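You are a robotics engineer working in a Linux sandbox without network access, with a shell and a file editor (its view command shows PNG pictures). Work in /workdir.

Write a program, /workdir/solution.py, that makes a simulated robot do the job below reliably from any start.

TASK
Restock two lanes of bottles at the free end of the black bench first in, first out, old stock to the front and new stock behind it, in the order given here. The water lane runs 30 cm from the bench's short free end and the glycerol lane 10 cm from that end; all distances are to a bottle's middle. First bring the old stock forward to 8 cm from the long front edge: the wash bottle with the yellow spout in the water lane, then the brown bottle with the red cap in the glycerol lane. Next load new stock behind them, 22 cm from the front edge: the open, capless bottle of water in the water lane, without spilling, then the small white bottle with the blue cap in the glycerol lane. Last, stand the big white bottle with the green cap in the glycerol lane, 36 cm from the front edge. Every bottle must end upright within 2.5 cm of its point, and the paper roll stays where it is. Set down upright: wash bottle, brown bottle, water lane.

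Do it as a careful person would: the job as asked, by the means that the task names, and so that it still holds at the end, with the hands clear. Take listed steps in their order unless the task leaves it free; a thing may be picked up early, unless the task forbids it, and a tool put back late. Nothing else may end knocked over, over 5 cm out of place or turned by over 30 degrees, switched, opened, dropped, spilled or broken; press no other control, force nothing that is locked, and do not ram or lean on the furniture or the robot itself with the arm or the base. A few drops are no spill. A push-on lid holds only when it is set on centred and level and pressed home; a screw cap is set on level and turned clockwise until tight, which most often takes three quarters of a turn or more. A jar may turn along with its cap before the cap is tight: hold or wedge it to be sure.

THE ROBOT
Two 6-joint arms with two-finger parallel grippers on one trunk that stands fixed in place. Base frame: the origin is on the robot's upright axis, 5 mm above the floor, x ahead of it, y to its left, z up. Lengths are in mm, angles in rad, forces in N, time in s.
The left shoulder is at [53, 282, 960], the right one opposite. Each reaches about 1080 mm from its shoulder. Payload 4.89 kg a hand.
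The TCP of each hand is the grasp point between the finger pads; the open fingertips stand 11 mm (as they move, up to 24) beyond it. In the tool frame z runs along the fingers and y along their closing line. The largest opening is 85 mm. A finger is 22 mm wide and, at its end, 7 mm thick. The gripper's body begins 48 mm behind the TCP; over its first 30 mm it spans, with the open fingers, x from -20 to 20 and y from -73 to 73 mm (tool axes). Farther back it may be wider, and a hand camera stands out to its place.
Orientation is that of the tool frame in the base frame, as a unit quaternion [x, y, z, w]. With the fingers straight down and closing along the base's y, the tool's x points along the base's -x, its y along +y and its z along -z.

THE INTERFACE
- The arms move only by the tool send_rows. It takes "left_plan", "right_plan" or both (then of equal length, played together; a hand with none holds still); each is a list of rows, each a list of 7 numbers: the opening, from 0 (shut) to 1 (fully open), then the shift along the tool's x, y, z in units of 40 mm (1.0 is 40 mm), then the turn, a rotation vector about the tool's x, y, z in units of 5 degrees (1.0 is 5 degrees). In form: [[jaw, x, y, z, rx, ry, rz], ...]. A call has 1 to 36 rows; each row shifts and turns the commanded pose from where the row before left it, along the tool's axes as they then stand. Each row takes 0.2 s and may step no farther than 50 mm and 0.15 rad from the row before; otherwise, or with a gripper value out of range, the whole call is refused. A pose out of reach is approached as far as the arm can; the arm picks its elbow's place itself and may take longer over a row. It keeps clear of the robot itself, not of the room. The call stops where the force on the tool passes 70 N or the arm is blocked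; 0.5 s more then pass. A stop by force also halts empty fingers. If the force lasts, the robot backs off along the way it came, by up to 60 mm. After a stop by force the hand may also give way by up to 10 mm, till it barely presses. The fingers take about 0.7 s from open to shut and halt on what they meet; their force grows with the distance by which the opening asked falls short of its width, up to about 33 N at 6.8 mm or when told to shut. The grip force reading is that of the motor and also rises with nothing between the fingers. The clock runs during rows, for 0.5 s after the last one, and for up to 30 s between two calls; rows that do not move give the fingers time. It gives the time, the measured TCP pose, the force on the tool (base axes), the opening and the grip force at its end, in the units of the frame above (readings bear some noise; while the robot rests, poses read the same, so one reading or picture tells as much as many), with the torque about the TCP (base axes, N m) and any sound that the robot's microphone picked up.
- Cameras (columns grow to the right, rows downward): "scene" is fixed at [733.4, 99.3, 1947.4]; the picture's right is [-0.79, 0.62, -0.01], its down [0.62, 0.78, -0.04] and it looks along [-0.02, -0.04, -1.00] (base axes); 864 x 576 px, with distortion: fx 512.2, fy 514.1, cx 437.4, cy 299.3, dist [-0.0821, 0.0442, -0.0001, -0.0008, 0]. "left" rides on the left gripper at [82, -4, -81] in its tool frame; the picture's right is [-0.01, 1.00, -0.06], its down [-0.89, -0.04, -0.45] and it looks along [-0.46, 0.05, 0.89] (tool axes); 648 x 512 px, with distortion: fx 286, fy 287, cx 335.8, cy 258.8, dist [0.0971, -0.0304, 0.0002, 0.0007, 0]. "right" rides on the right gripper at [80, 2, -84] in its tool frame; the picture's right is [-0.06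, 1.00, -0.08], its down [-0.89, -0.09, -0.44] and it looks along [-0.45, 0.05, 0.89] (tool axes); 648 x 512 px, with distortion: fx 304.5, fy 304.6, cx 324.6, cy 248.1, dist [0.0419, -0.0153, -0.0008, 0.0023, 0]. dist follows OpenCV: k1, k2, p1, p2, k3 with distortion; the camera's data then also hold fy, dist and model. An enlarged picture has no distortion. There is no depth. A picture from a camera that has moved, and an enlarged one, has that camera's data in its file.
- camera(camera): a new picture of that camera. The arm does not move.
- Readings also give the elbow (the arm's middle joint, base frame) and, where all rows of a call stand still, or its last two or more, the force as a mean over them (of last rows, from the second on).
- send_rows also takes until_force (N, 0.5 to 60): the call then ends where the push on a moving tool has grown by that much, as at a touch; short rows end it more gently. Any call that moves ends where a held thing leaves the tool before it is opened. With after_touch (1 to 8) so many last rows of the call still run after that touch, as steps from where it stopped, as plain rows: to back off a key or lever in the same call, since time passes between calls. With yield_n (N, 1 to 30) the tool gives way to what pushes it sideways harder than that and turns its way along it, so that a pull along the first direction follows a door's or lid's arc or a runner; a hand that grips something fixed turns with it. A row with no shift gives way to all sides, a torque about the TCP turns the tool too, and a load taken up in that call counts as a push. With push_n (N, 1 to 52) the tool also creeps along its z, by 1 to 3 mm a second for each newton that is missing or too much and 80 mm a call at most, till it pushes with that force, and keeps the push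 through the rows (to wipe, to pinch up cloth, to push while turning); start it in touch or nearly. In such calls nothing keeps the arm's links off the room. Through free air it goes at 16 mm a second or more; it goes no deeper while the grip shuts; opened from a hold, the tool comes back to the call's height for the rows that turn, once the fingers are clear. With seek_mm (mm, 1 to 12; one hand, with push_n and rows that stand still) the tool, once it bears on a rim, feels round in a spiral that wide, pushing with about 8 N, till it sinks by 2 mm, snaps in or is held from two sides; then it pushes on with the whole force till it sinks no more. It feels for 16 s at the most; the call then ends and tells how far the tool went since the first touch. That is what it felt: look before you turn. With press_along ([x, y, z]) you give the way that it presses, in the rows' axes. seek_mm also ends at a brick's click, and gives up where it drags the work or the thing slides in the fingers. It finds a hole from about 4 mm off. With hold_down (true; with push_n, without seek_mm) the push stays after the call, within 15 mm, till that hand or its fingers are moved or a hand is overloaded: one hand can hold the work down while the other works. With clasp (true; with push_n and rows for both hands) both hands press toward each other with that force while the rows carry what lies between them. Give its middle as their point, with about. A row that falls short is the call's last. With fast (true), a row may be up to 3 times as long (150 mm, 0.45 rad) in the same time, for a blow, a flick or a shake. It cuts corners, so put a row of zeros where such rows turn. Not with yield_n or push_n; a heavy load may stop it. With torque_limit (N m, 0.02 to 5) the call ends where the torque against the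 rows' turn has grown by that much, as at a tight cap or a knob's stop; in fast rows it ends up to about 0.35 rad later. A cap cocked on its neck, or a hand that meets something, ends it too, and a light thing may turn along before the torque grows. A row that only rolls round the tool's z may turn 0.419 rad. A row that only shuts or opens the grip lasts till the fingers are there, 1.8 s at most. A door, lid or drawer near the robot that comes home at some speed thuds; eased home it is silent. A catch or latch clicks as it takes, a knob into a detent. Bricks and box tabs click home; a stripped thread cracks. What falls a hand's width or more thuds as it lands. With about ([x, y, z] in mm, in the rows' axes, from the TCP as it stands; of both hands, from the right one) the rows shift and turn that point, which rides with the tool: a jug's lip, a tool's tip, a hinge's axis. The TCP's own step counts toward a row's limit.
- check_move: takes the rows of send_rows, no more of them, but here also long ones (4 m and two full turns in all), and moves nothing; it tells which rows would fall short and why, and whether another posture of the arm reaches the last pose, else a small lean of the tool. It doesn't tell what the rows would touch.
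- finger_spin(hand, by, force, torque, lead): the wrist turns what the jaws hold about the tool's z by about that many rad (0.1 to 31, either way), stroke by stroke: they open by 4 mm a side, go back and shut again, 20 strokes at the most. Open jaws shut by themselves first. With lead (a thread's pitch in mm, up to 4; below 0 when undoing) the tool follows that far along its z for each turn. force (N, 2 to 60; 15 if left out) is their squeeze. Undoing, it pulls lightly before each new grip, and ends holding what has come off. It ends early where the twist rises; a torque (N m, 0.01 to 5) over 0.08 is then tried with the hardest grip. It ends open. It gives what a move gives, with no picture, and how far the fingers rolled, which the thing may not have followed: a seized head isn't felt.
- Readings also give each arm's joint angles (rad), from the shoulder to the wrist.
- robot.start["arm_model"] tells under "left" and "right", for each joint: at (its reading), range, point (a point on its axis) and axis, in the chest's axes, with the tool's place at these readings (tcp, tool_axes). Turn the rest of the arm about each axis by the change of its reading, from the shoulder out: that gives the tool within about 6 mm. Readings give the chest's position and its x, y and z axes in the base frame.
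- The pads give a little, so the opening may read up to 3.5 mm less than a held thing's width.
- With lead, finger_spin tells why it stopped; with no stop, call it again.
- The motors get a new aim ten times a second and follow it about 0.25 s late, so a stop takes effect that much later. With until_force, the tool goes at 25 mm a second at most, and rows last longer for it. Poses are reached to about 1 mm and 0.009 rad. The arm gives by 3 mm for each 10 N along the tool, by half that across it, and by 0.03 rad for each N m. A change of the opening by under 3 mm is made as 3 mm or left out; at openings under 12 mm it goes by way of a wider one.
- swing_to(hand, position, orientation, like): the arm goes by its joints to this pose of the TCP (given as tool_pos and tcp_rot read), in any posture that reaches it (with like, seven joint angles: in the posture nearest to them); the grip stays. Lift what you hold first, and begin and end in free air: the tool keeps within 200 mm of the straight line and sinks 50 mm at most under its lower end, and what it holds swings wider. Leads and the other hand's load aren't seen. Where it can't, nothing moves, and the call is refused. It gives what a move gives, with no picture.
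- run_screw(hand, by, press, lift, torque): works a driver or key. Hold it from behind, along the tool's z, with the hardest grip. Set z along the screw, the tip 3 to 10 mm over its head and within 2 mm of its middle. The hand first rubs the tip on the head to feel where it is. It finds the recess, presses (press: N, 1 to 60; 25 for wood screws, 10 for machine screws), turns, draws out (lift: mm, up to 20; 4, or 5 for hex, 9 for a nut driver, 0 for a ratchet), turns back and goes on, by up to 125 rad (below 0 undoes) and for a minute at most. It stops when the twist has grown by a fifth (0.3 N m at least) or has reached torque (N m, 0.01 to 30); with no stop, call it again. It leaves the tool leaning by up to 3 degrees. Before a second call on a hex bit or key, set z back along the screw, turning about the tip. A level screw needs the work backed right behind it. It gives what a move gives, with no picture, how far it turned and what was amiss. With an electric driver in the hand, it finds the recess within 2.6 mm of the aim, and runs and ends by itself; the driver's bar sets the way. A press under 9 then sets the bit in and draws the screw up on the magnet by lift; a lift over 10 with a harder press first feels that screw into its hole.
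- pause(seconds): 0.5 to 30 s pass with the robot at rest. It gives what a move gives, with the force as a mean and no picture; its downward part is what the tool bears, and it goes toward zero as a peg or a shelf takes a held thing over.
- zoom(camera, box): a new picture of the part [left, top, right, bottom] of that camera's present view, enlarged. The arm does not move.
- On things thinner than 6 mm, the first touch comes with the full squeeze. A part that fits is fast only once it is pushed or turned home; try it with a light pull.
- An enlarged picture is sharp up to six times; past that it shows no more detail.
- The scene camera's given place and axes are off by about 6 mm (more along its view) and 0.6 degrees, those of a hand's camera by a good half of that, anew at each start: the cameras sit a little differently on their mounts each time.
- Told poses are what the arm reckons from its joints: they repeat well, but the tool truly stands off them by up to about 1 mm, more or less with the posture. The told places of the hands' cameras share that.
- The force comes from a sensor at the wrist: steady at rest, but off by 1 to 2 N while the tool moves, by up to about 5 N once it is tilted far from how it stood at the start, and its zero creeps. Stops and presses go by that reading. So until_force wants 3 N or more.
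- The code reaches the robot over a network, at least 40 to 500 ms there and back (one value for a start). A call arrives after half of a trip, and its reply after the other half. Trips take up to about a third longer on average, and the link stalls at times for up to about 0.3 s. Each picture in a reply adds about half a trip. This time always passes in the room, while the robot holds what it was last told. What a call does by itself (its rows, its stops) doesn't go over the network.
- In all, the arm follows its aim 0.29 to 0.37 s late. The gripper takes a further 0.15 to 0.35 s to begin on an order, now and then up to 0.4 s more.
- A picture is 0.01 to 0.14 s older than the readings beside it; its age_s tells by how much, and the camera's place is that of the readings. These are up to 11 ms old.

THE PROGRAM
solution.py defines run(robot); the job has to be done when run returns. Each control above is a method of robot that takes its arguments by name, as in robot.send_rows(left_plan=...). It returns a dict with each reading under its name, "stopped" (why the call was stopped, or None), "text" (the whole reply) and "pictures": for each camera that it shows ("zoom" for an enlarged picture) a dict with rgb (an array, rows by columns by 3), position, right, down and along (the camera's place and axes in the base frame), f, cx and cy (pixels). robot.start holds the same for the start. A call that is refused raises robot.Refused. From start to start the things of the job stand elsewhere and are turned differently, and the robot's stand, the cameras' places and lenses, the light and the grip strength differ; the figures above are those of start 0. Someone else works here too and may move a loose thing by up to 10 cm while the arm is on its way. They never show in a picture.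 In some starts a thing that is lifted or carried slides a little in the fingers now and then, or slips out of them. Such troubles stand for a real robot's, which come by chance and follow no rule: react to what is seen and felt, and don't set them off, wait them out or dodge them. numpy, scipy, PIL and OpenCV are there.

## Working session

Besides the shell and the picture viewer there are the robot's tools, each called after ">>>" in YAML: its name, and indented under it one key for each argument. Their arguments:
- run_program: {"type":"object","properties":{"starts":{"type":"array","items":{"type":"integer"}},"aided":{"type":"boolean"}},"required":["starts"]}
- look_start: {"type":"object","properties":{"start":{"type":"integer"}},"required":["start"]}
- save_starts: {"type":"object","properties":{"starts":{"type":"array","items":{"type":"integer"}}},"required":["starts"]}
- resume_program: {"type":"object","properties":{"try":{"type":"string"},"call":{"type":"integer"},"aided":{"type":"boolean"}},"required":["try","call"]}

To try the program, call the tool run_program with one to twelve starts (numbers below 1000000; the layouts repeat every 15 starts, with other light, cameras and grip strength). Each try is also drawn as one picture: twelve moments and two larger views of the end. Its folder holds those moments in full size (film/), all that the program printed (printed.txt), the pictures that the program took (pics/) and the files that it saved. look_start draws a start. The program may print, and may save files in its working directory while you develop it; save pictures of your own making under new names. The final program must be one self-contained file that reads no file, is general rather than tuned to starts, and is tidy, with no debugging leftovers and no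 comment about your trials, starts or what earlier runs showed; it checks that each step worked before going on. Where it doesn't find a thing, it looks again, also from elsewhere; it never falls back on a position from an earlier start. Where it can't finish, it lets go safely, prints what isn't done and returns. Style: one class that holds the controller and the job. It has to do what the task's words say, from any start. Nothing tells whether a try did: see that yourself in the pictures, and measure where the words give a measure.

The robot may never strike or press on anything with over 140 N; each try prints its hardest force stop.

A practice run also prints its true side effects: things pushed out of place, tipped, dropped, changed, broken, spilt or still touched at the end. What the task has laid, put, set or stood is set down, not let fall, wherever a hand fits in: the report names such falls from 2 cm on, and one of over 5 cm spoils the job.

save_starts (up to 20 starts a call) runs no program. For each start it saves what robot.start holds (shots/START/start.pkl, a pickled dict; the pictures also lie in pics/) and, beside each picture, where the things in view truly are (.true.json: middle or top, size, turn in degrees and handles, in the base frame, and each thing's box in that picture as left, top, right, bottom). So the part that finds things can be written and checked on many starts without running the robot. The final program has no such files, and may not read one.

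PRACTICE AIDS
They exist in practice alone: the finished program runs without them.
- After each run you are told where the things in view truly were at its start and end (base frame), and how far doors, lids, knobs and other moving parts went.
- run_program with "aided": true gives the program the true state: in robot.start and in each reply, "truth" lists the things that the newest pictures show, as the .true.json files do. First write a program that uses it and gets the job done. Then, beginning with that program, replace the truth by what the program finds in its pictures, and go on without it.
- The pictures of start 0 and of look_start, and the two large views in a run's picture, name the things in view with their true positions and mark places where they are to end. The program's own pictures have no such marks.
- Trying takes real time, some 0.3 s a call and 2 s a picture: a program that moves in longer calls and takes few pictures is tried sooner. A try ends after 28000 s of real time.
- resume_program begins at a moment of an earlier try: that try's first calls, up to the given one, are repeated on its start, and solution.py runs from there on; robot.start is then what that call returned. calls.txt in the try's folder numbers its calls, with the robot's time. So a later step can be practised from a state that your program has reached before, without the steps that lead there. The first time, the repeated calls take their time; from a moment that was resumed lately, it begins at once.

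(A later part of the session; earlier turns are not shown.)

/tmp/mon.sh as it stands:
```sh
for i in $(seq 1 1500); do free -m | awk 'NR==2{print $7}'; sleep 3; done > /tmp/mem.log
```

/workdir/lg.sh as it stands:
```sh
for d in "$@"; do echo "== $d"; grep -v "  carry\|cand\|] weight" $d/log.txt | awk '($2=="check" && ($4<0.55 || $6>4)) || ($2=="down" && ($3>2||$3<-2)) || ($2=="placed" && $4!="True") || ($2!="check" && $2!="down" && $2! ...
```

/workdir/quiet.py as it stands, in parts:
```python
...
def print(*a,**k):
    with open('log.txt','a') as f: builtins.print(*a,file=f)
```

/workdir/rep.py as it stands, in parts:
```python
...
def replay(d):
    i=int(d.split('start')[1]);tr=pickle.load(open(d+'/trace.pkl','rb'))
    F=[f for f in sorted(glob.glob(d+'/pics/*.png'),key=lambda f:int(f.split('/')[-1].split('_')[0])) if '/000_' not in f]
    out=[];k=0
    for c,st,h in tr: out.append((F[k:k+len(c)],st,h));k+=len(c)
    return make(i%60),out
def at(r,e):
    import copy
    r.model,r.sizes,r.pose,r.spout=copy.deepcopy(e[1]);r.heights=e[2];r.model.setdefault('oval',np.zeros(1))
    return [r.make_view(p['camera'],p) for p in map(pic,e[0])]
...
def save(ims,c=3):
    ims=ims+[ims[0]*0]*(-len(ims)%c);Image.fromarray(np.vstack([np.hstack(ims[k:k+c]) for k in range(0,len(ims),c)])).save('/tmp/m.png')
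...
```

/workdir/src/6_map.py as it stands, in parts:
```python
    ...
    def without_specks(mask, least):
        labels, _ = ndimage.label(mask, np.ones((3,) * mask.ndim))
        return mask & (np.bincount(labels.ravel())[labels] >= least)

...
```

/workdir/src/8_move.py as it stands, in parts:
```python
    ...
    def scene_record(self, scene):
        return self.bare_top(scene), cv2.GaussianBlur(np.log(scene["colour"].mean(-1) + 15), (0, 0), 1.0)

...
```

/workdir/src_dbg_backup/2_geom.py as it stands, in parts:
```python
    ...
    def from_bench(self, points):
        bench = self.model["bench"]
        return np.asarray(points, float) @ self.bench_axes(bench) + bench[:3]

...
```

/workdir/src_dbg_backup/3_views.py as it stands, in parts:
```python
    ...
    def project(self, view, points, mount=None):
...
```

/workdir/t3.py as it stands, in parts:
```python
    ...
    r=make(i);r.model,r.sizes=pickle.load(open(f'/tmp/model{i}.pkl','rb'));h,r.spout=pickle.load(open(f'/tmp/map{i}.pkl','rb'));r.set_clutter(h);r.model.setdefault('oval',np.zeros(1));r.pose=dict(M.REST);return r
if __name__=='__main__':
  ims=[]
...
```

>>> run_program:
  starts: [31501,42003,52509,63004,73505,84006,94507,105008,115510,126011,136512,147014]

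```text
start 31501: the program ran to its end; ended at 510 s after 345 calls; force stops 0; side effects: none; picture: runs/017_start31501/film.png
truly, at the start (base frame, mm): wash bottle middle [805.0, -637.0, 984.0], turned 163.0 degrees; wash worktop top [1010.0, -574.0, 886.0], turned -176.0 degrees; glycerol bottle middle [370.0, -778.0, 981.0], turned -43.0 degrees; water bottle middle [735.0, -490.0, 976.0], turned -159.0 degrees; glycerol bottle middle [508.0, -730.0, 961.0], turned -152.0 degrees; glycerol bottle middle [719.0, -762.0, 1006.0], turned -6.0 degrees
truly, at the end (base frame, mm): wash bottle middle [581.0, -331.0, 984.0], turned -177.0 degrees; wash worktop top [1010.0, -574.0, 886.0], turned -176.0 degrees; glycerol bottle middle [369.0, -345.0, 981.0], turned -26.0 degrees; water bottle middle [580.0, -474.0, 976.0], turned -160.0 degrees; glycerol bottle middle [381.0, -487.0, 961.0], turned -149.0 degrees; glycerol bottle middle [387.0, -626.0, 1006.0], turned 16.0 degrees
All five bottles stand in their places.
goals [ 570 -334] [ 370 -347] [ 579 -474] [ 379 -487] [ 388 -626] 319 MB surveys 1 grips 7

start 42003: the program ran to its end; ended at 516 s after 314 calls; force stops 0; side effects: none; picture: runs/017_start42003/film.png
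truly, at the start (base frame, mm): wash bottle middle [989.0, -7.0, 984.0], turned -151.0 degrees; wash worktop top [1105.0, 151.0, 875.0], turned -136.0 degrees; glycerol bottle middle [713.0, -344.0, 970.0], turned 175.0 degrees; water bottle middle [856.0, 34.0, 965.0], turned 17.0 degrees; glycerol bottle middle [792.0, -218.0, 950.0], turned 141.0 degrees; glycerol bottle middle [918.0, -150.0, 995.0], turned -17.0 degrees; specimen jar middle [779.0, 196.0, 942.0], turned -46.0 degrees
truly, at the end (base frame, mm): wash bottle middle [622.0, 57.0, 984.0], turned -146.0 degrees; wash worktop top [1105.0, 151.0, 875.0], turned -136.0 degrees; glycerol bottle middle [469.0, -87.0, 970.0], turned 173.0 degrees; water bottle middle [713.0, -48.0, 965.0], turned 15.0 degrees; glycerol bottle middle [567.0, -188.0, 950.0], turned 154.0 degrees; glycerol bottle middle [661.0, -287.0, 995.0], turned -19.0 degrees
All five bottles stand in their places.
goals [615  52] [470 -86] [712 -50] [ 567 -188] [ 663 -289] 334 MB surveys 1 grips 6

start 52509: the program ran to its end; ended at 540 s after 292 calls; force stops 0; side effects: none; picture: runs/017_start52509/film.png
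truly, at the start (base frame, mm): wash bottle middle [1049.0, -33.0, 987.0], turned -124.0 degrees; wash worktop top [1086.0, 209.0, 881.0], turned -132.0 degrees; glycerol bottle middle [814.0, -448.0, 976.0], turned -118.0 degrees; water bottle middle [815.0, 65.0, 971.0], turned -69.0 degrees; glycerol bottle middle [854.0, -290.0, 956.0], turned 65.0 degrees; glycerol bottle middle [991.0, -203.0, 1001.0], turned 143.0 degrees
truly, at the end (base frame, mm): wash bottle middle [604.0, 81.0, 987.0], turned -103.0 degrees; wash worktop top [1086.0, 209.0, 881.0], turned -132.0 degrees; glycerol bottle middle [469.0, -77.0, 976.0], turned -80.0 degrees; water bottle middle [708.0, -21.0, 971.0], turned -72.0 degrees; glycerol bottle middle [575.0, -172.0, 956.0], turned 89.0 degrees; glycerol bottle middle [679.0, -265.0, 1001.0], turned 144.0 degrees
All five bottles stand in their places.
goals [605  72] [471 -77] [709 -22] [ 576 -171] [ 680 -264] 329 MB surveys 1 grips 5

start 63004: the program ran to its end; ended at 495 s after 284 calls; force stops 0; side effects: none; picture: runs/017_start63004/film.png
truly, at the start (base frame, mm): wash bottle middle [971.0, -83.0, 992.0], turned -134.0 degrees; wash worktop top [1088.0, 120.0, 888.0], turned -137.0 degrees; glycerol bottle middle [698.0, -469.0, 983.0], turned 143.0 degrees; water bottle middle [804.0, -24.0, 978.0], turned 60.0 degrees; glycerol bottle middle [787.0, -308.0, 963.0], turned 99.0 degrees; glycerol bottle middle [937.0, -232.0, 1008.0], turned -45.0 degrees
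truly, at the end (base frame, mm): wash bottle middle [595.0, 40.0, 992.0], turned -114.0 degrees; wash worktop top [1088.0, 120.0, 888.0], turned -137.0 degrees; glycerol bottle middle [447.0, -102.0, 983.0], turned -173.0 degrees; water bottle middle [691.0, -71.0, 978.0], turned 61.0 degrees; glycerol bottle middle [541.0, -206.0, 963.0], turned 114.0 degrees; glycerol bottle middle [638.0, -310.0, 1008.0], turned -47.0 degrees
All five bottles stand in their places.
goals [595  32] [ 447 -103] [689 -71] [ 542 -206] [ 636 -310] 323 MB surveys 1 grips 5

start 73505: the program ran to its end; ended at 676 s after 315 calls; force stops 0; side effects: none; picture: runs/017_start73505/film.png
truly, at the start (base frame, mm): wash bottle middle [1027.0, 246.0, 992.0], turned -127.0 degrees; wash worktop top [1114.0, 290.0, 883.0], turned -131.0 degrees; glycerol bottle middle [768.0, -147.0, 978.0], turned -122.0 degrees; water bottle middle [848.0, 281.0, 973.0], turned 149.0 degrees; glycerol bottle middle [850.0, -30.0, 958.0], turned 139.0 degrees; glycerol bottle middle [964.0, 75.0, 1003.0], turned 88.0 degrees
truly, at the end (base frame, mm): wash bottle middle [640.0, 149.0, 992.0], turned -146.0 degrees; wash worktop top [1114.0, 290.0, 883.0], turned -131.0 degrees; glycerol bottle middle [502.0, -4.0, 978.0], turned -123.0 degrees; water bottle middle [738.0, 55.0, 973.0], turned 155.0 degrees; glycerol bottle middle [608.0, -97.0, 958.0], turned 136.0 degrees; glycerol bottle middle [714.0, -189.0, 1003.0], turned 79.0 degrees
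All five bottles stand in their places.
goals [633 146] [501  -5] [738  54] [607 -96] [ 713 -188] 325 MB surveys 1 grips 6

start 84006: the program ran to its end; ended at 572 s after 341 calls; force stops 0; side effects: none; picture: runs/017_start84006/film.png
truly, at the start (base frame, mm): wash bottle middle [959.0, 114.0, 986.0], turned -137.0 degrees; glycerol bottle middle [763.0, -265.0, 970.0], turned 57.0 degrees; water bottle middle [799.0, 203.0, 965.0], turned -96.0 degrees; glycerol bottle middle [808.0, -141.0, 950.0], turned -69.0 degrees; glycerol bottle middle [919.0, -79.0, 995.0], turned 133.0 degrees
truly, at the end (base frame, mm): wash bottle middle [598.0, 52.0, 986.0], turned -149.0 degrees; glycerol bottle middle [442.0, -88.0, 970.0], turned 52.0 degrees; water bottle middle [687.0, -53.0, 965.0], turned -100.0 degrees; glycerol bottle middle [540.0, -192.0, 950.0], turned -64.0 degrees; glycerol bottle middle [633.0, -295.0, 995.0], turned 142.0 degrees
All five bottles stand in their places.
goals [589  48] [443 -89] [684 -55] [ 538 -191] [ 634 -294] 309 MB surveys 1 grips 7

start 94507: the program ran to its end; ended at 491 s after 269 calls; force stops 0; side effects: none; picture: runs/017_start94507/film.png
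truly, at the start (base frame, mm): wash bottle middle [939.0, -23.0, 973.0], turned -149.0 degrees; glycerol bottle middle [644.0, -378.0, 970.0], turned -115.0 degrees; water bottle middle [780.0, 120.0, 965.0], turned 78.0 degrees; glycerol bottle middle [747.0, -227.0, 950.0], turned 131.0 degrees; glycerol bottle middle [887.0, -159.0, 995.0], turned 131.0 degrees; empty jar middle [998.0, -314.0, 945.0], turned -51.0 degrees
truly, at the end (base frame, mm): wash bottle middle [652.0, 5.0, 973.0], turned -150.0 degrees; glycerol bottle middle [494.0, -129.0, 970.0], turned -102.0 degrees; water bottle middle [735.0, -105.0, 965.0], turned 78.0 degrees; glycerol bottle middle [584.0, -235.0, 950.0], turned 119.0 degrees; glycerol bottle middle [678.0, -340.0, 995.0], turned 124.0 degrees
All five bottles stand in their places.
goals [644   2] [ 492 -129] [ 735 -104] [ 584 -235] [ 675 -341] 311 MB surveys 1 grips 5

start 105008: the program ran to its end; ended at 523 s after 279 calls; force stops 0; side effects: none; picture: runs/017_start105008/film.png
truly, at the start (base frame, mm): wash bottle middle [820.0, 231.0, 990.0], turned -142.0 degrees; glycerol bottle middle [668.0, -216.0, 981.0], turned 16.0 degrees; water bottle middle [707.0, 257.0, 976.0], turned -48.0 degrees; glycerol bottle middle [738.0, -37.0, 961.0], turned -82.0 degrees; glycerol bottle middle [841.0, 65.0, 1006.0], turned 155.0 degrees; kitchen roll middle [1001.0, 283.0, 1000.0], turned -173.0 degrees
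truly, at the end (base frame, mm): wash bottle middle [574.0, 138.0, 990.0], turned -165.0 degrees; glycerol bottle middle [440.0, -16.0, 981.0], turned 13.0 degrees; water bottle middle [676.0, 51.0, 976.0], turned -45.0 degrees; glycerol bottle middle [550.0, -106.0, 961.0], turned -75.0 degrees; glycerol bottle middle [662.0, -193.0, 1006.0], turned 148.0 degrees
All five bottles stand in their places.
goals [565 137] [442 -20] [675  51] [ 552 -106] [ 662 -193] 345 MB surveys 1 grips 5

start 115510: the program ran to its end; ended at 564 s after 286 calls; force stops 0; side effects: none; picture: runs/017_start115510/film.png
truly, at the start (base frame, mm): wash bottle middle [1017.0, 195.0, 988.0], turned -133.0 degrees; wash worktop top [1121.0, 264.0, 888.0], turned -134.0 degrees; glycerol bottle middle [739.0, -245.0, 983.0], turned 125.0 degrees; water bottle middle [826.0, 296.0, 978.0], turned -55.0 degrees; glycerol bottle middle [852.0, -47.0, 963.0], turned -125.0 degrees; glycerol bottle middle [979.0, 44.0, 1008.0], turned 31.0 degrees
truly, at the end (base frame, mm): wash bottle middle [639.0, 157.0, 988.0], turned -137.0 degrees; wash worktop top [1121.0, 264.0, 888.0], turned -134.0 degrees; glycerol bottle middle [492.0, 8.0, 983.0], turned 126.0 degrees; water bottle middle [732.0, 52.0, 978.0], turned -58.0 degrees; glycerol bottle middle [593.0, -90.0, 963.0], turned -122.0 degrees; glycerol bottle middle [690.0, -189.0, 1008.0], turned 21.0 degrees
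All five bottles stand in their places.
goals [632 151] [492   8] [732  53] [592 -90] [ 692 -188] 324 MB surveys 1 grips 5

start 126011: the program ran to its end; ended at 471 s after 272 calls; force stops 0; side effects: none; picture: runs/017_start126011/film.png
truly, at the start (base frame, mm): wash bottle middle [877.0, -30.0, 985.0], turned -166.0 degrees; wash worktop top [1090.0, 67.0, 880.0], turned -142.0 degrees; glycerol bottle middle [646.0, -375.0, 974.0], turned 172.0 degrees; water bottle middle [755.0, 69.0, 969.0], turned -147.0 degrees; glycerol bottle middle [742.0, -275.0, 954.0], turned -92.0 degrees; glycerol bottle middle [921.0, -194.0, 999.0], turned -63.0 degrees
truly, at the end (base frame, mm): wash bottle middle [596.0, 20.0, 985.0], turned -156.0 degrees; wash worktop top [1090.0, 67.0, 880.0], turned -142.0 degrees; glycerol bottle middle [431.0, -107.0, 974.0], turned 170.0 degrees; water bottle middle [676.0, -93.0, 969.0], turned -159.0 degrees; glycerol bottle middle [519.0, -220.0, 954.0], turned -76.0 degrees; glycerol bottle middle [605.0, -330.0, 999.0], turned -60.0 degrees
All five bottles stand in their places.
goals [590  17] [ 433 -107] [676 -93] [ 519 -217] [ 606 -326] 342 MB surveys 1 grips 5

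start 136512: the program ran to its end; ended at 516 s after 309 calls; force stops 0; side effects: none; picture: runs/017_start136512/film.png
truly, at the start (base frame, mm): wash bottle middle [889.0, 94.0, 993.0], turned -138.0 degrees; wash worktop top [1081.0, 143.0, 883.0], turned -136.0 degrees; glycerol bottle middle [692.0, -307.0, 978.0], turned 53.0 degrees; water bottle middle [728.0, 206.0, 973.0], turned 79.0 degrees; glycerol bottle middle [758.0, -153.0, 958.0], turned 179.0 degrees; glycerol bottle middle [944.0, -41.0, 1003.0], turned -55.0 degrees; specimen jar middle [855.0, -288.0, 933.0], turned 64.0 degrees
truly, at the end (base frame, mm): wash bottle middle [596.0, 47.0, 993.0], turned -148.0 degrees; wash worktop top [1081.0, 143.0, 883.0], turned -136.0 degrees; glycerol bottle middle [445.0, -96.0, 978.0], turned 52.0 degrees; water bottle middle [686.0, -58.0, 973.0], turned 79.0 degrees; glycerol bottle middle [543.0, -197.0, 958.0], turned -165.0 degrees; glycerol bottle middle [638.0, -296.0, 1003.0], turned -62.0 degrees
All five bottles stand in their places.
goals [590  43] [446 -95] [687 -58] [ 543 -196] [ 640 -297] 325 MB surveys 1 grips 6

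start 147014: the program ran to its end; ended at 1666 s after 960 calls; force stops 0; side effects: none; picture: runs/017_start147014/film.png
truly, at the start (base frame, mm): wash bottle middle [998.0, 252.0, 982.0], turned -159.0 degrees; wash worktop top [1109.0, 303.0, 878.0], turned -130.0 degrees; glycerol bottle middle [802.0, -199.0, 973.0], turned -55.0 degrees; water bottle middle [798.0, 337.0, 968.0], turned 132.0 degrees; glycerol bottle middle [872.0, -27.0, 953.0], turned -162.0 degrees; glycerol bottle middle [1049.0, 114.0, 998.0], turned -149.0 degrees
truly, at the end (base frame, mm): wash bottle middle [640.0, 149.0, 982.0], turned -170.0 degrees; wash worktop top [1109.0, 303.0, 878.0], turned -130.0 degrees; glycerol bottle middle [504.0, -3.0, 973.0], turned -59.0 degrees; water bottle middle [740.0, 59.0, 968.0], turned 130.0 degrees; glycerol bottle middle [611.0, -93.0, 953.0], turned -159.0 degrees; glycerol bottle middle [969.0, 63.0, 998.0], turned -130.0 degrees
Stopped: the big white bottle can't be moved to its place. Not in place: big white bottle.
goals [632 150] [503  -4] [739  60] [611 -93] [ 718 -183] 354 MB surveys 10 grips 7
```

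```bash
cd /workdir && sort -n /tmp/mem.log | head -1; pkill -f mon.sh; sh lg.sh runs/017_* | grep -v "ABORT" | sed 's/stopped in row.*by as mu[ch]*//'
```

```text
820
== runs/017_start105008
[123] survey 0.93 wash [517. 220.] 0.87 brown [ 86. 380.] 0.91 small [269. 325.] 0.97 big [413. 342.] 0.97 water [481. 119.] 0.86
== runs/017_start115510
[126] survey 0.86 wash [586. 324.] 0.90 brown [ 92. 433.] 0.90 small [313. 375.] 0.98 big [467. 402.] 0.97 water [539. 116.] 0.86
[494]    check wash 0.54 0.54 0.6 [23, 0, 13]
== runs/017_start126011
[118] survey 0.95 wash [484. 289.] 0.96 brown [102. 422.] 0.88 small [239. 402.] 0.98 big [430. 451.] 0.98 water [462. 141.] 0.90
== runs/017_start136512
[109] survey 0.9 wash [538. 250.] 0.93 brown [131. 403.] 0.92 small [285. 337.] 0.98 big [497. 386.] 0.97 water [512.  58.] 0.89
[421] NO LIFT None 35.6 [1.5, -0.2, -1.4] 1.2
[424] down 13.4
[505] down 3.4
== runs/017_start147014
[106] survey 0.91 wash [601. 289.] 0.91 brown [141. 434.] 0.88 small [318. 378.] 0.98 big [539. 423.] 0.97 water [550.  88.] 0.91
[177] down 4.3
[366] STOP right  [44.87 22.07  5.68 -0.03 -0.    0.  ] [-2.6, 0.4, 5.4] 36.9
[372] STOP right None [ 1.24 -0.54 -8.1  -0.    0.01 -0.  ] [0.2, 1.4, 0.0] 85.1
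[406] NO LIFT None 0.0 [-2.9, 3.8, 10.6] -0.2
[411] STOP right None [ 2.31 -0.82 -7.9   0.    0.01  0.  ] [-0.4, 1.3, -0.5] 85.1
[518] STOP left  [12.53 10.06 -0.97 -0.02  0.    0.01] [-0.2, 0.9, -11.8] 35.3
[521] down 5.5
[543] CLUTTER MOVED
[543] NOT AS EXPECTED
[543] placed big False [449. 395.   0.]
[651] survey 0.9 wash [294.  78.] 0.87 brown [100.  79.] 0.87 small [100. 220.] 0.97 big [449. 395.] 0.97 water [299. 221.] 0.94
[671] CLUTTER MOVED
[671] NOT AS EXPECTED
[676] placed big False [449.2 395.3   0. ]
[781] survey 0.89 wash [294.  78.] 0.88 brown [100.  79.] 0.87 small [100. 220.] 0.97 big [449. 395.] 0.97 water [299. 221.] 0.94
[804] CLUTTER MOVED
[804] NOT AS EXPECTED
[809] placed big False [449.2 395.2   0. ]
[913] survey 0.91 wash [294.  78.] 0.89 brown [100.  79.] 0.84 small [100. 220.] 0.97 big [449. 395.] 0.97 water [299. 221.] 0.95
[931] CLUTTER MOVED
[931] NOT AS EXPECTED
[936] placed big False [449.1 395.1   0. ]
[1038] survey 0.85 wash [294.  78.] 0.86 brown [100.  79.] 0.84 small [100. 220.] 0.97 big [449. 395.] 0.97 water [299. 221.] 0.92
[1056] CLUTTER MOVED
[1056] NOT AS EXPECTED
[1061] placed big False [449.1 394.9   0. ]
[1163] survey 0.86 wash [294.  78.] 0.88 brown [100.  79.] 0.84 small [100. 220.] 0.96 big [449. 395.] 0.97 water [299. 221.] 0.96
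[1180] CLUTTER MOVED
[1180] NOT AS EXPECTED
[1185] placed big False [448.9 395.    0. ]
[1289] survey 0.9 wash [294.  78.] 0.88 brown [100.  80.] 0.84 small [100. 220.] 0.97 big [449. 395.] 0.97 water [299. 221.] 0.93
[1307] CLUTTER MOVED
[1307] NOT AS EXPECTED
[1312] placed big False [449. 395.   0.]
[1416] survey 0.9 wash [294.  78.] 0.86 brown [100.  79.] 0.86 small [100. 220.] 0.97 big [449. 395.] 0.97 water [299. 221.] 0.94
[1434] CLUTTER MOVED
[1434] NOT AS EXPECTED
[1439] placed big False [449.3 395.    0. ]
[1540] survey 0.88 wash [294.  78.] 0.89 brown [100.  79.] 0.88 small [100. 220.] 0.97 big [449. 395.] 0.98 water [299. 221.] 0.96
[1558] CLUTTER MOVED
[1558] NOT AS EXPECTED
[1562] placed big False [449.3 395.1   0. ]
[1664] survey 0.81 wash [294.  78.] 0.88 brown [100.  79.] 0.87 small [100. 220.] 0.97 big [449. 395.] 0.97 water [299. 221.] 0.95
== runs/017_start31501
[104] survey 0.88 wash [500. 392.] 0.92 brown [ 72. 511.] 0.88 small [213. 471.] 0.98 big [422. 516.] 0.98 water [455. 246.] 0.94
[220] STOP right  [ -4.22 -13.05   1.9   -0.01  -0.    -0.02] [-0.8, -1.6, 1.4] 36.3
[319] NO LIFT None 48.0 [-0.4, -1.5, 2.4] -0.3
== runs/017_start42003
[109] survey 0.89 wash [516. 378.] 0.93 brown [ 99. 435.] 0.91 small [242. 398.] 0.98 big [380. 436.] 0.98 water [462. 260.] 0.87
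[336] STOP right  [16.73 10.06  1.35  0.01 -0.01  0.01] [-1.4, 0.8, 3.5] 48.3
== runs/017_start52509
[119] survey 0.89 wash [505. 483.] 0.93 brown [ 53. 584.] 0.89 small [198. 508.] 0.98 big [354. 552.] 0.94 water [436. 242.] 0.94
[119] tight travel right 7
== runs/017_start63004
[115] survey 0.94 wash [486. 419.] 0.92 brown [ 38. 519.] 0.86 small [212. 461.] 0.98 big [374. 506.] 0.97 water [417. 262.] 0.92
[203] down 4.9
== runs/017_start73505
[135] survey 0.95 wash [620. 313.] 0.94 brown [167. 374.] 0.89 small [309. 359.] 0.98 big [463. 376.] 0.97 water [542. 154.] 0.89
[561] STOP left  [19.27 20.64 -0.49  0.01  0.   -0.  ] [0.0, 0.6, -12.9] 35.3
[565] down 2.9
== runs/017_start84006
[112] survey 0.93 wash [602. 284.] 0.91 brown [213. 427.] 0.92 small [330. 367.] 0.97 big [454. 399.] 0.97 water [559. 110.] 0.83
[304] STOP right stopped in row 5 (right hand): the held thing left the tool; the comma [-1.23  0.47  4.76 -0.   -0.   -0.01] [0.5, 0.6, 0.2] 0.0
[304] NO LIFT None 0.0 [0.5, 0.6, 0.2] -0.4
[486] STOP right  [27.1  20.42  1.58 -0.01  0.   -0.  ] [0.6, -0.5, -1.2] 36.3
[488] down 16.6
== runs/017_start94507
[121] survey 0.92 wash [493. 289.] 0.91 brown [ 52. 368.] 0.89 small [229. 321.] 0.96 big [379. 361.] 0.97 water [480.  79.] 0.85
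```

```bash
cd /workdir && cat t6.py; cat > t10.py <<'EOF'
from rep import *
from scipy import ndimage
def changed(r,scene):
    (open_then, then), (open_now, now) = r.surveyed, r.scene_record(scene)
    change = np.hypot(*np.gradient(now - then))
    shown = ndimage.binary_erosion(open_then & open_now, iterations=4)
    c = shown & (change > max(0.045, 3.5 * np.median(np.r_[0, change[shown]])))
    return r.without_specks(c,15),shown
ims=[]
for d in sys.argv[1:]:
    r,T=replay(d);out=[]
    for e in T:
        if e[0][0]!='scene' or 'bench' not in e[1][0]: continue
        k=T.index(e) if False else [id(x) for x in T].index(id(e))
        if e[2].min()>299:
            st=T[min(k+1,len(T)-1)][1]
            v=at(r,(e[0][:1] if False else T[k][0][:1],(st[0],st[1],e[1][2],st[3]),e[2]))[0] if False else None
        out.append(k)
EOF
cat > t10.py <<'EOF'
from rep import *
from scipy import ndimage
def changed(r,scene):
    (open_then, then), (open_now, now) = r.surveyed, r.scene_record(scene)
    change = np.hypot(*np.gradient(now - then))
    shown = ndimage.binary_erosion(open_then & open_now, iterations=4)
    c = shown & (change > max(0.045, 3.5 * np.median(np.r_[0, change[shown]])))
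    return r.without_specks(c,15),shown
def scenes(d):
    r,T=replay(d)
    for k,e in enumerate(T):
        if 'scene' not in e[0][0] or e[2] is None: continue
        if e[2].min()>299:
            st=T[min(k+1,len(T)-1)][1]
            v0=at(r,(e[0][:1],(st[0],st[1],e[1][2],st[3]),e[2]))[0]; r.surveyed=r.scene_record(v0); continue
        yield r,v0,at(r,(e[0][:1],e[1],e[2]))[0]
if __name__=='__main__':
    ims=[]
    for d in sys.argv[1:]:
        N=[];best=(0,)
        for r,v0,v in scenes(d):
            c,sh=changed(r,v);N.append(int(c.sum()))
            if c.sum()>best[0]:
                a=(255*(v['colour'].clip(0,255)/255)**.6).astype(np.uint8);b=a.copy();b[~sh]//=2;b[c]=(255,0,255)
                y,x=np.nonzero(c);x0=int(np.clip(np.median(x)-120,0,624));y0=int(np.clip(np.median(y)-100,0,376))
                z=(255*(v0['colour'].clip(0,255)/255)**.6).astype(np.uint8)
                best=(c.sum(),[cv2.resize(q[y0:y0+200,x0:x0+240],None,fx=2,fy=2) for q in (z,a,b)])
        print(d,N)
        if best[0]>120: ims+=best[1]
    if ims: save(ims[:12])
EOF
python3 t10.py runs/017_* runs/016_*
```

```text
from rep import *
for d in sorted(glob.glob('runs/0[1-9]*')):
    try: r,T=replay(d)
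    except Exception as e: continue
    S=surveys(T);out=[];ends={b-1 for a,b in S};pos=[];i=int(d.split('start')[1])
    for j,e in enumerate(T[:-1]):
        if 'scene' not in e[0][0]: continue
        st=T[j+1][1];v=at(r,(e[0][:1],(st[0],st[1],e[1][2],st[3]),e[2]))[0]
        if j in ends: r.surveyed=r.scene_record(v);continue
        n=[0];r.note=lambda *a:n.append(a[1]);r.clutter_moved(v);out.append(int(n[-1]))
        if len(out)==2:
            for t in {tuple(t['centre']):t for k in range(i%15,60,15) for t in things(k) if 'centre' in t and kind(t) not in M.KINDS}.values():
                x,y=r.project(v,np.array(t['centre'])).astype(int);w=dict(v);c=w['colour']=v['colour'].copy();s=np.s_[max(y-50,0):y+50,max(x-50,0):x+50]
                m=np.zeros(c.shape,np.float32);cv2.circle(m,(int(x),int(y)),35,(1,1,1),-1);m=cv2.GaussianBlur(m,(0,0),8);w['colour']=c*(1-m)+m*np.median(c[v['top']]);n=[0];r.clutter_moved(w);pos.append((t['name'],int(n[-1])))
    print(d,out,pos[:2])
runs/017_start105008 [50, 33, 35, 21, 19, 16, 60, 48, 54, 31, 0, 56, 55, 56, 95, 51, 0, 19, 15, 52]
runs/017_start115510 [0, 0, 0, 0, 45, 29, 0, 0, 0, 0, 0, 0, 0, 0, 0, 0, 0, 0, 36, 57]
runs/017_start126011 [57, 38, 149, 0, 0, 0, 0, 0, 75, 50, 16, 0, 0, 0, 0, 0, 0, 0, 0, 0]
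runs/017_start136512 [0, 0, 0, 0, 37, 0, 0, 0, 32, 0, 0, 0, 0, 0, 0, 0, 0, 0, 0, 0, 0, 0, 0, 0]
runs/017_start147014 [0, 60, 59, 0, 0, 0, 53, 27, 52, 51, 0, 19, 0, 0, 0, 20, 0, 0, 0, 0, 0, 0, 0, 0, 298, 188, 145, 0, 381, 224, 395, 193, 348, 411, 242, 388, 256, 369, 265, 418, 224, 372, 274, 424, 267, 372]
runs/017_start31501 [0, 0, 50, 0, 0, 0, 0, 0, 0, 0, 15, 0, 0, 0, 0, 0, 0, 0, 0, 0, 0, 18, 16, 15, 18, 31, 0, 26]
runs/017_start42003 [0, 16, 0, 0, 0, 15, 17, 0, 63, 59, 54, 85, 93, 76, 28, 0, 31, 0, 31, 0, 17, 0, 0, 0]
runs/017_start52509 [0, 0, 0, 22, 0, 0, 0, 20, 0, 0, 0, 20, 0, 0, 0, 54, 52, 56, 54, 134]
runs/017_start63004 [0, 0, 0, 25, 24, 18, 19, 20, 20, 65, 0, 19, 16, 18, 17, 17, 0, 0, 18, 0]
runs/017_start73505 [179, 202, 189, 0, 0, 0, 0, 0, 17, 0, 0, 0, 0, 0, 0, 0, 63, 73, 96, 20, 105, 74, 80, 25]
runs/017_start84006 [116, 178, 168, 0, 0, 0, 0, 122, 254, 246, 225, 468, 244, 225, 220, 127, 0, 101, 98, 108, 0, 0, 0, 260, 0, 0, 0, 153]
runs/017_start94507 [126, 153, 187, 37, 41, 152, 139, 63, 130, 100, 37, 106, 85, 132, 79, 163, 103, 17, 26, 173]
runs/016_start2006 [27, 26, 0, 0, 0, 0, 0, 0, 0, 82, 51, 44, 17, 0, 0, 0, 0, 0, 0, 0, 0, 0]
runs/016_start2007 [0, 0, 0, 0, 0, 0, 0, 0, 0, 43, 33, 23, 0, 0, 15, 0, 0, 0, 0, 0, 0, 0, 0, 0, 0, 0, 0, 0, 0, 0, 0, 0, 0, 0, 0, 0, 0, 0, 0, 0, 0, 0, 0]
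runs/016_start2008 [92, 104, 118, 20, 20, 0, 0, 0, 0, 15, 0, 0, 0, 99, 83, 62, 60, 0, 0, 0, 0, 0, 52, 0, 0, 0, 0, 0, 0, 0, 0]
runs/016_start2009 [34, 29, 15, 78, 0, 0, 0, 0, 60, 65, 0, 46, 61, 0, 0, 17, 0, 48, 0, 61, 43, 0, 34, 0, 0, 0, 39, 0, 27, 26, 0, 0]
runs/016_start2010 [0, 0, 23, 18, 0, 20, 35, 0, 0, 0, 32, 0, 0, 19, 0, 23, 0, 0, 0, 0, 0, 27, 39]
runs/016_start2012 [85, 16, 0, 0, 17, 0, 0, 0, 17, 72, 45, 0, 15, 0, 0, 0, 0, 0, 0, 0, 0, 0, 27]
```

View /tmp/m.png

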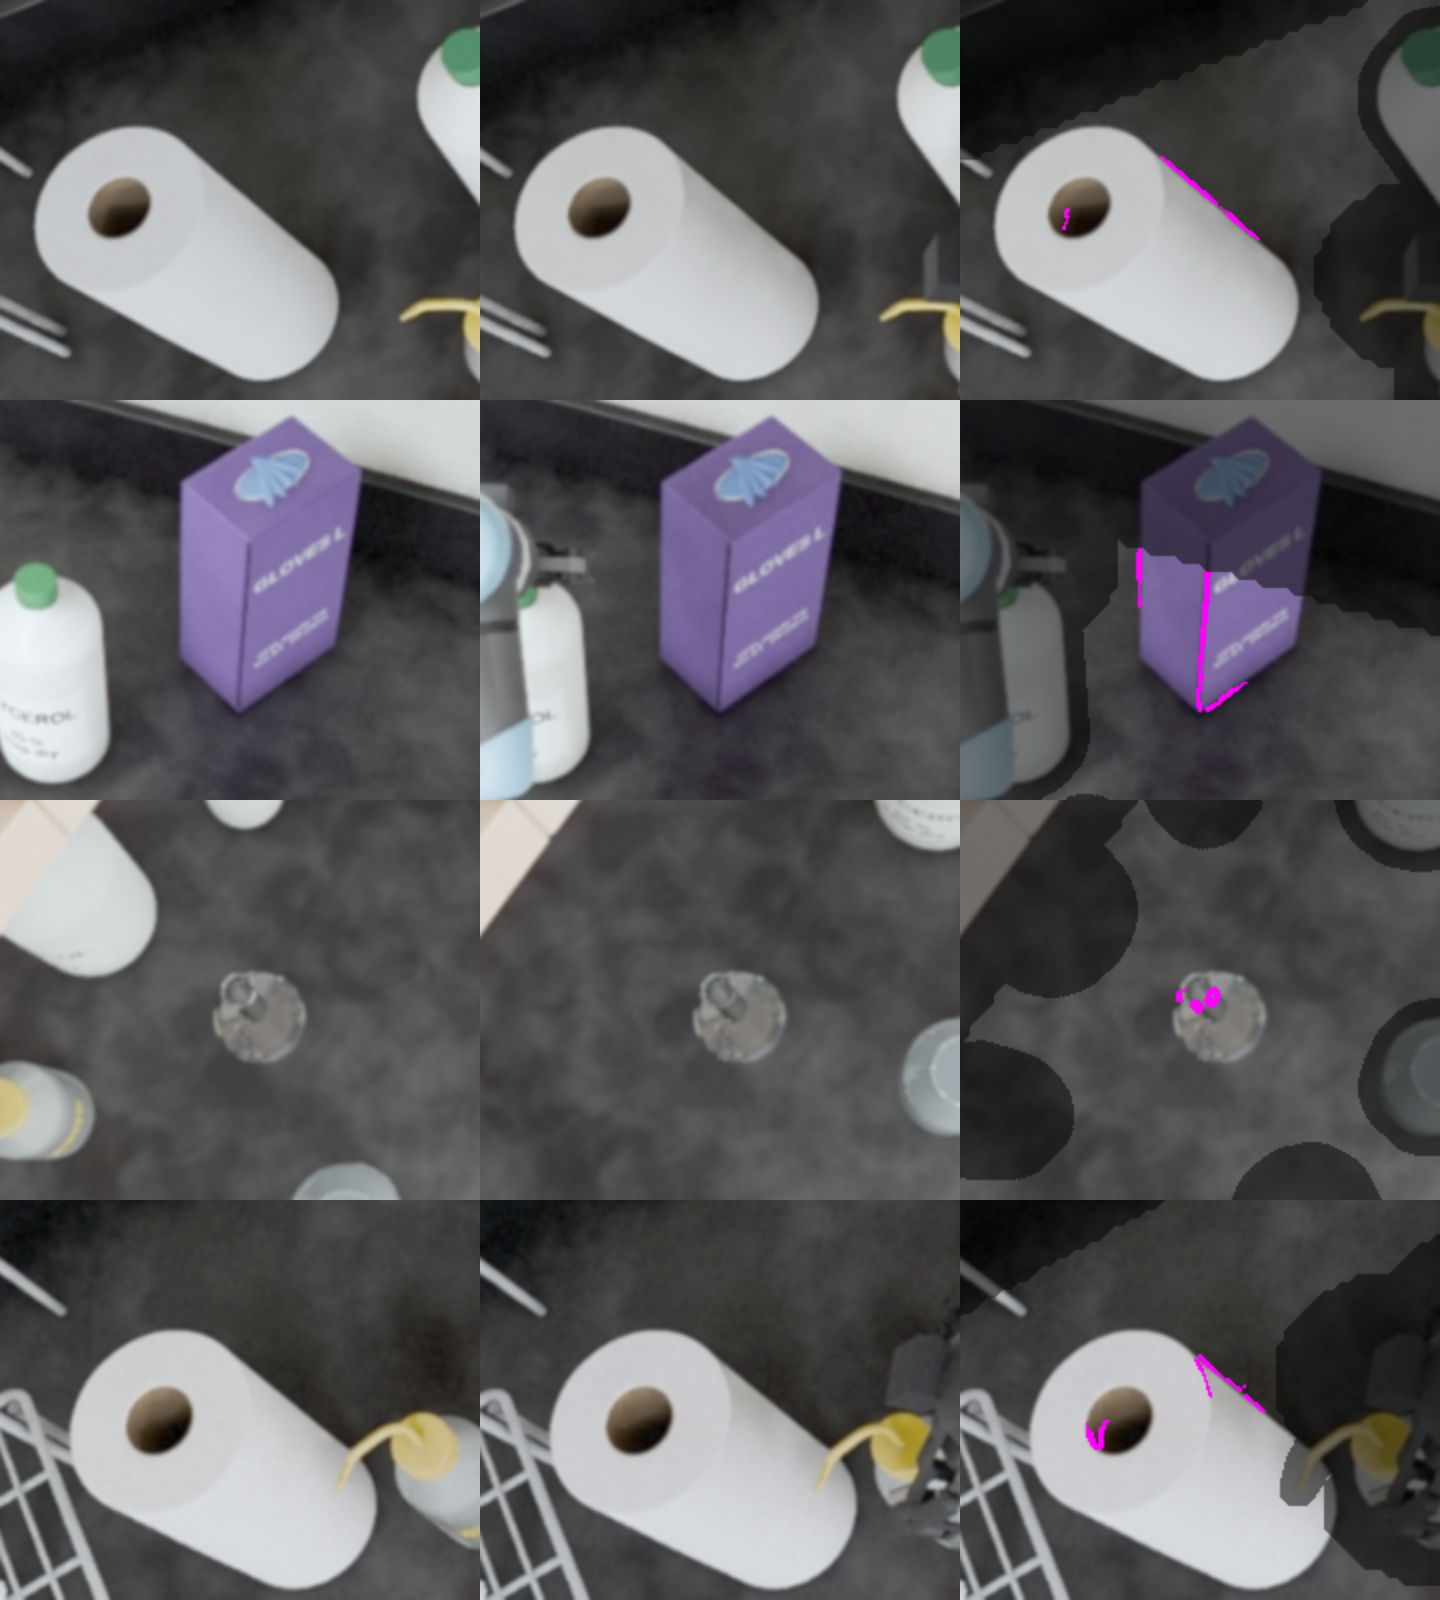

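```bash
cd /workdir && cat > t11.py <<'EOF'
from t10 import *
def variants(r,scene):
    (open_then, then), (open_now, now) = r.surveyed, r.scene_record(scene)
    g=lambda a:np.hypot(*np.gradient(a))
    change=g(now-then);shown = ndimage.binary_erosion(open_then & open_now, iterations=4)
    thr=max(0.045, 3.5 * np.median(np.r_[0, change[shown]]))
    common=np.minimum(ndimage.grey_dilation(g(now),3),ndimage.grey_dilation(g(then),3))
    return [int(r.without_specks(shown&c,15).sum()) for c in (change>thr,change>np.maximum(thr,1.0*common),change>np.maximum(thr,1.5*common))]
for d in sys.argv[1:]:
    N=[];pos=[];i=int(d.split('start')[1])
    for r,v0,v in scenes(d):
        N.append(variants(r,v))
        if len(N)==4:
            lab,n=ndimage.label(r.heights>20)
            for k in range(1,n+1):
                uv=np.array(ndimage.center_of_mass(lab==k))*7;h=np.median(r.heights[lab==k])
                if uv[0]>800 or (lab==k).sum()<40 or uv[1]>600: continue
                x,y=r.project(v,r.from_bench([*uv,min(h,150)/2])).astype(int)
                if not(0<x<864 and 0<y<576 and v['top'][y,x]): continue
                w=dict(v);c=v['colour']
                m=np.zeros(c.shape,np.float32);cv2.circle(m,(int(x),int(y)),38,(1,1,1),-1);m=cv2.GaussianBlur(m,(0,0),6);w['colour']=c*(1-m)+m*np.median(c[v['top']]);pos.append(variants(r,w))
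    print(d[5:],np.max(N,0),pos)
EOF
python3 t11.py runs/017_* runs/016_* runs/015_* runs/014_*
```

```text
017_start105008 [95 54 25] []
017_start115510 [57  0  0] []
017_start126011 [149   0   0] [[1818, 1558, 1511], [3423, 2971, 2920]]
017_start136512 [37  0  0] [[1221, 1221, 1221]]
017_start147014 [424  20   0] [[1096, 854, 691]]
017_start31501 [50 28  0] [[471, 374, 343], [1349, 984, 835]]
017_start42003 [93 56 23] [[1161, 1161, 1157], [2747, 2685, 2632]]
017_start52509 [134  25   0] [[1245, 1223, 1223]]
017_start63004 [65  0  0] []
017_start73505 [202  19  18] []
017_start84006 [468 394 360] []
017_start94507 [187 118  62] []
016_start2006 [82  0  0] [[3325, 2953, 2782]]
016_start2007 [43  0  0] [[1425, 1425, 1423]]
016_start2008 [118  26  26] []
016_start2009 [78  0  0] [[898, 800, 759]]
016_start2010 [39 39 20] []
016_start2012 [85  0  0] [[1555, 1406, 1307], [3501, 3128, 2961]]
015_start1007 [149  63  16] [[3263, 2947, 2872]]
015_start1009 [36  0  0] []
015_start1010 [141   0   0] []
015_start1011 [116   0   0] []
015_start1012 [255  57  15] [[1339, 1020, 882], [3675, 3113, 2932]]
015_start1015 [114   0   0] []
014_start75 [168  37  16] []
014_start76 [61 16  0] [[714, 708, 690], [3073, 2619, 2481]]
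014_start78 [156   0   0] [[1045, 969, 958]]
014_start83 [106   0   0] [[1441, 1440, 1394]]
014_start84 [155  33   0] [[1186, 1159, 1128], [2505, 2141, 2028]]
014_start88 [173   0   0] []
```

```bash
cd /workdir && awk '{t=substr($1,2)+0} t>=335 && t<=545' runs/017_start147014/log.txt | grep -v check| cut -c1-190
```

```text
[356]   carry 85.1 [-0.4, 0.8, 0.8] [-0.07, -0.01, -0.02] [ 867.6   -27.5  1033.7     0.16    1.08   -0.01]
[360]   carry 35.3 [-0.5, 1.0, -10.4] [-0.09, -0.01, -0.05] [ 868.5   -26.9  1047.9     0.17    1.09   -0.  ]
[360] weight 11.2 35.3 [-0.5, 1.0, -10.4] -0.8
[364]   carry 35.3 [0.2, 1.7, -10.2] [-0.18, 0.11, -0.09] [ 834.6   -51.9  1048.5     0.24    1.08    0.01]
[366] STOP right stopped in row 5 (right hand): the force on the tool changed by as muc [44.87 22.07  5.68 -0.03 -0.    0.  ] [-2.6, 0.4, 5.4] 36.9
[366] ABORT 36.9 [-2.6, 0.4, 5.4] 4.8
[367]   carry 0.0 [-2.4, 3.0, 11.2] [0.02, -0.02, -0.08] [ 827.3   -55.8  1057.8     0.28    1.07    0.  ]
[372] STOP right None [ 1.24 -0.54 -8.1  -0.    0.01 -0.  ] [0.2, 1.4, 0.0] 85.1
[379] refit small [270. 361.   0.] 0.93 4.5
[379] placed small True [270.4 361.4   0. ]
[379] PLAN small right [ 824.67  -55.   1033.32    0.45    1.08    0.  ] 0.05 35 0.0
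[400]   carry 85.1 [-0.4, 1.2, 0.2] [-0.11, -0.03, -0.04] [ 824.7   -55.2  1033.6     0.45    1.08    0.  ]
[406]   carry 0.0 [-2.9, 3.8, 10.6] [-0.02, -0.08, -0.08] [ 823.8   -53.9  1056.4     0.44    1.07   -0.  ]
[406] NO LIFT None 0.0 [-2.9, 3.8, 10.6] -0.2
[411] STOP right None [ 2.31 -0.82 -7.9   0.    0.01  0.  ] [-0.4, 1.3, -0.5] 85.1
[418] refit small [271. 366.   0.] 0.92 5.1
[418] placed small True [271.4 366.2   0. ]
[418] PLAN small right [ 829.08  -57.55 1033.32    0.51    1.08    0.  ] 0.04 39 0.0
[439]   carry 85.1 [-0.4, 1.6, 0.2] [-0.19, -0.06, -0.07] [ 828.8   -58.   1033.3     0.52    1.08    0.  ]
[444]   carry 35.3 [-0.3, 1.4, -11.4] [-0.12, -0.05, -0.06] [ 829.3   -57.7  1047.4     0.51    1.09   -0.01]
[444] weight 11.6 35.3 [-0.3, 1.4, -11.4] -0.2
[448]   carry 35.3 [0.5, 1.7, -10.5] [-0.18, 0.11, -0.05] [ 776.    -66.2  1048.3     0.54    1.07    0.01]
[452]   carry 35.3 [0.2, 1.6, -10.5] [-0.18, 0.05, -0.07] [ 738.4   -73.3  1048.5     0.55    1.09   -0.01]
[456]   carry 35.3 [0.0, 1.8, -11.1] [-0.17, -0.02, -0.09] [ 699.6   -80.   1048.      0.57    1.08    0.01]
[459]   carry 35.3 [0.0, 1.5, -11.0] [-0.13, 0.01, -0.09] [ 661.3   -86.3  1048.3     0.57    1.08   -0.01]
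[464]   carry 35.3 [0.2, 1.5, -10.9] [-0.13, 0.04, -0.08] [ 607.7   -96.1  1048.2     0.61    1.08    0.  ]
[465]   carry 35.3 [0.2, 1.5, -11.1] [-0.13, 0.02, -0.08] [ 607.7   -96.1  1048.3     0.61    1.08    0.  ]
[468] down 0.1
[478] refit small [101. 220.   0.] 0.95 0.6
[478] placed small True [100.6 219.6   0. ]
[478] PLAN big left [1039.36  116.85 1119.87   -0.3     0.61    0.  ] 0.12 46 0.0
[502]   carry 85.1 [0.1, 0.9, 3.9] [0.01, 0.48, -0.05] [1038.8   116.3  1120.6    -0.3     0.61    0.01]
[507]   carry 35.3 [0.8, 0.8, -11.0] [0.1, 0.66, -0.07] [1040.2   117.1  1133.3    -0.3     0.61   -0.01]
[507] weight 14.9 35.3 [0.8, 0.8, -11.0] -3.9
[511]   carry 35.3 [0.3, 0.9, -11.5] [0.0, 0.63, -0.06] [1013.5    95.6  1135.8    -0.17    0.61    0.  ]
[516]   carry 35.3 [0.4, 1.2, -12.0] [-0.11, 0.57, -0.11] [ 979.9    75.4  1135.4    -0.02    0.61   -0.01]
[518] STOP left stopped in row 7 (left hand): the force on the tool changed by as much [12.53 10.06 -0.97 -0.02  0.    0.01] [-0.2, 0.9, -11.8] 35.3
[518] ABORT 35.3 [-0.2, 0.9, -11.8] 3.6
[519]   carry 35.3 [-0.3, 0.8, -12.3] [-0.15, 0.49, -0.11] [ 958.4    60.8  1134.3     0.07    0.61    0.01]
[521] down 5.5
[534] refit big [449. 395.   0.] 0.91 1.4
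[534] placed big True [449.2 395.    0. ]
[534] PLAN big left [ 962.95   65.09 1122.35   -0.37    0.91    0.  ] 0.09 31 0.0
[543] CLUTTER MOVED
[543] NOT AS EXPECTED
[543] placed big False [449. 395.   0.]
```

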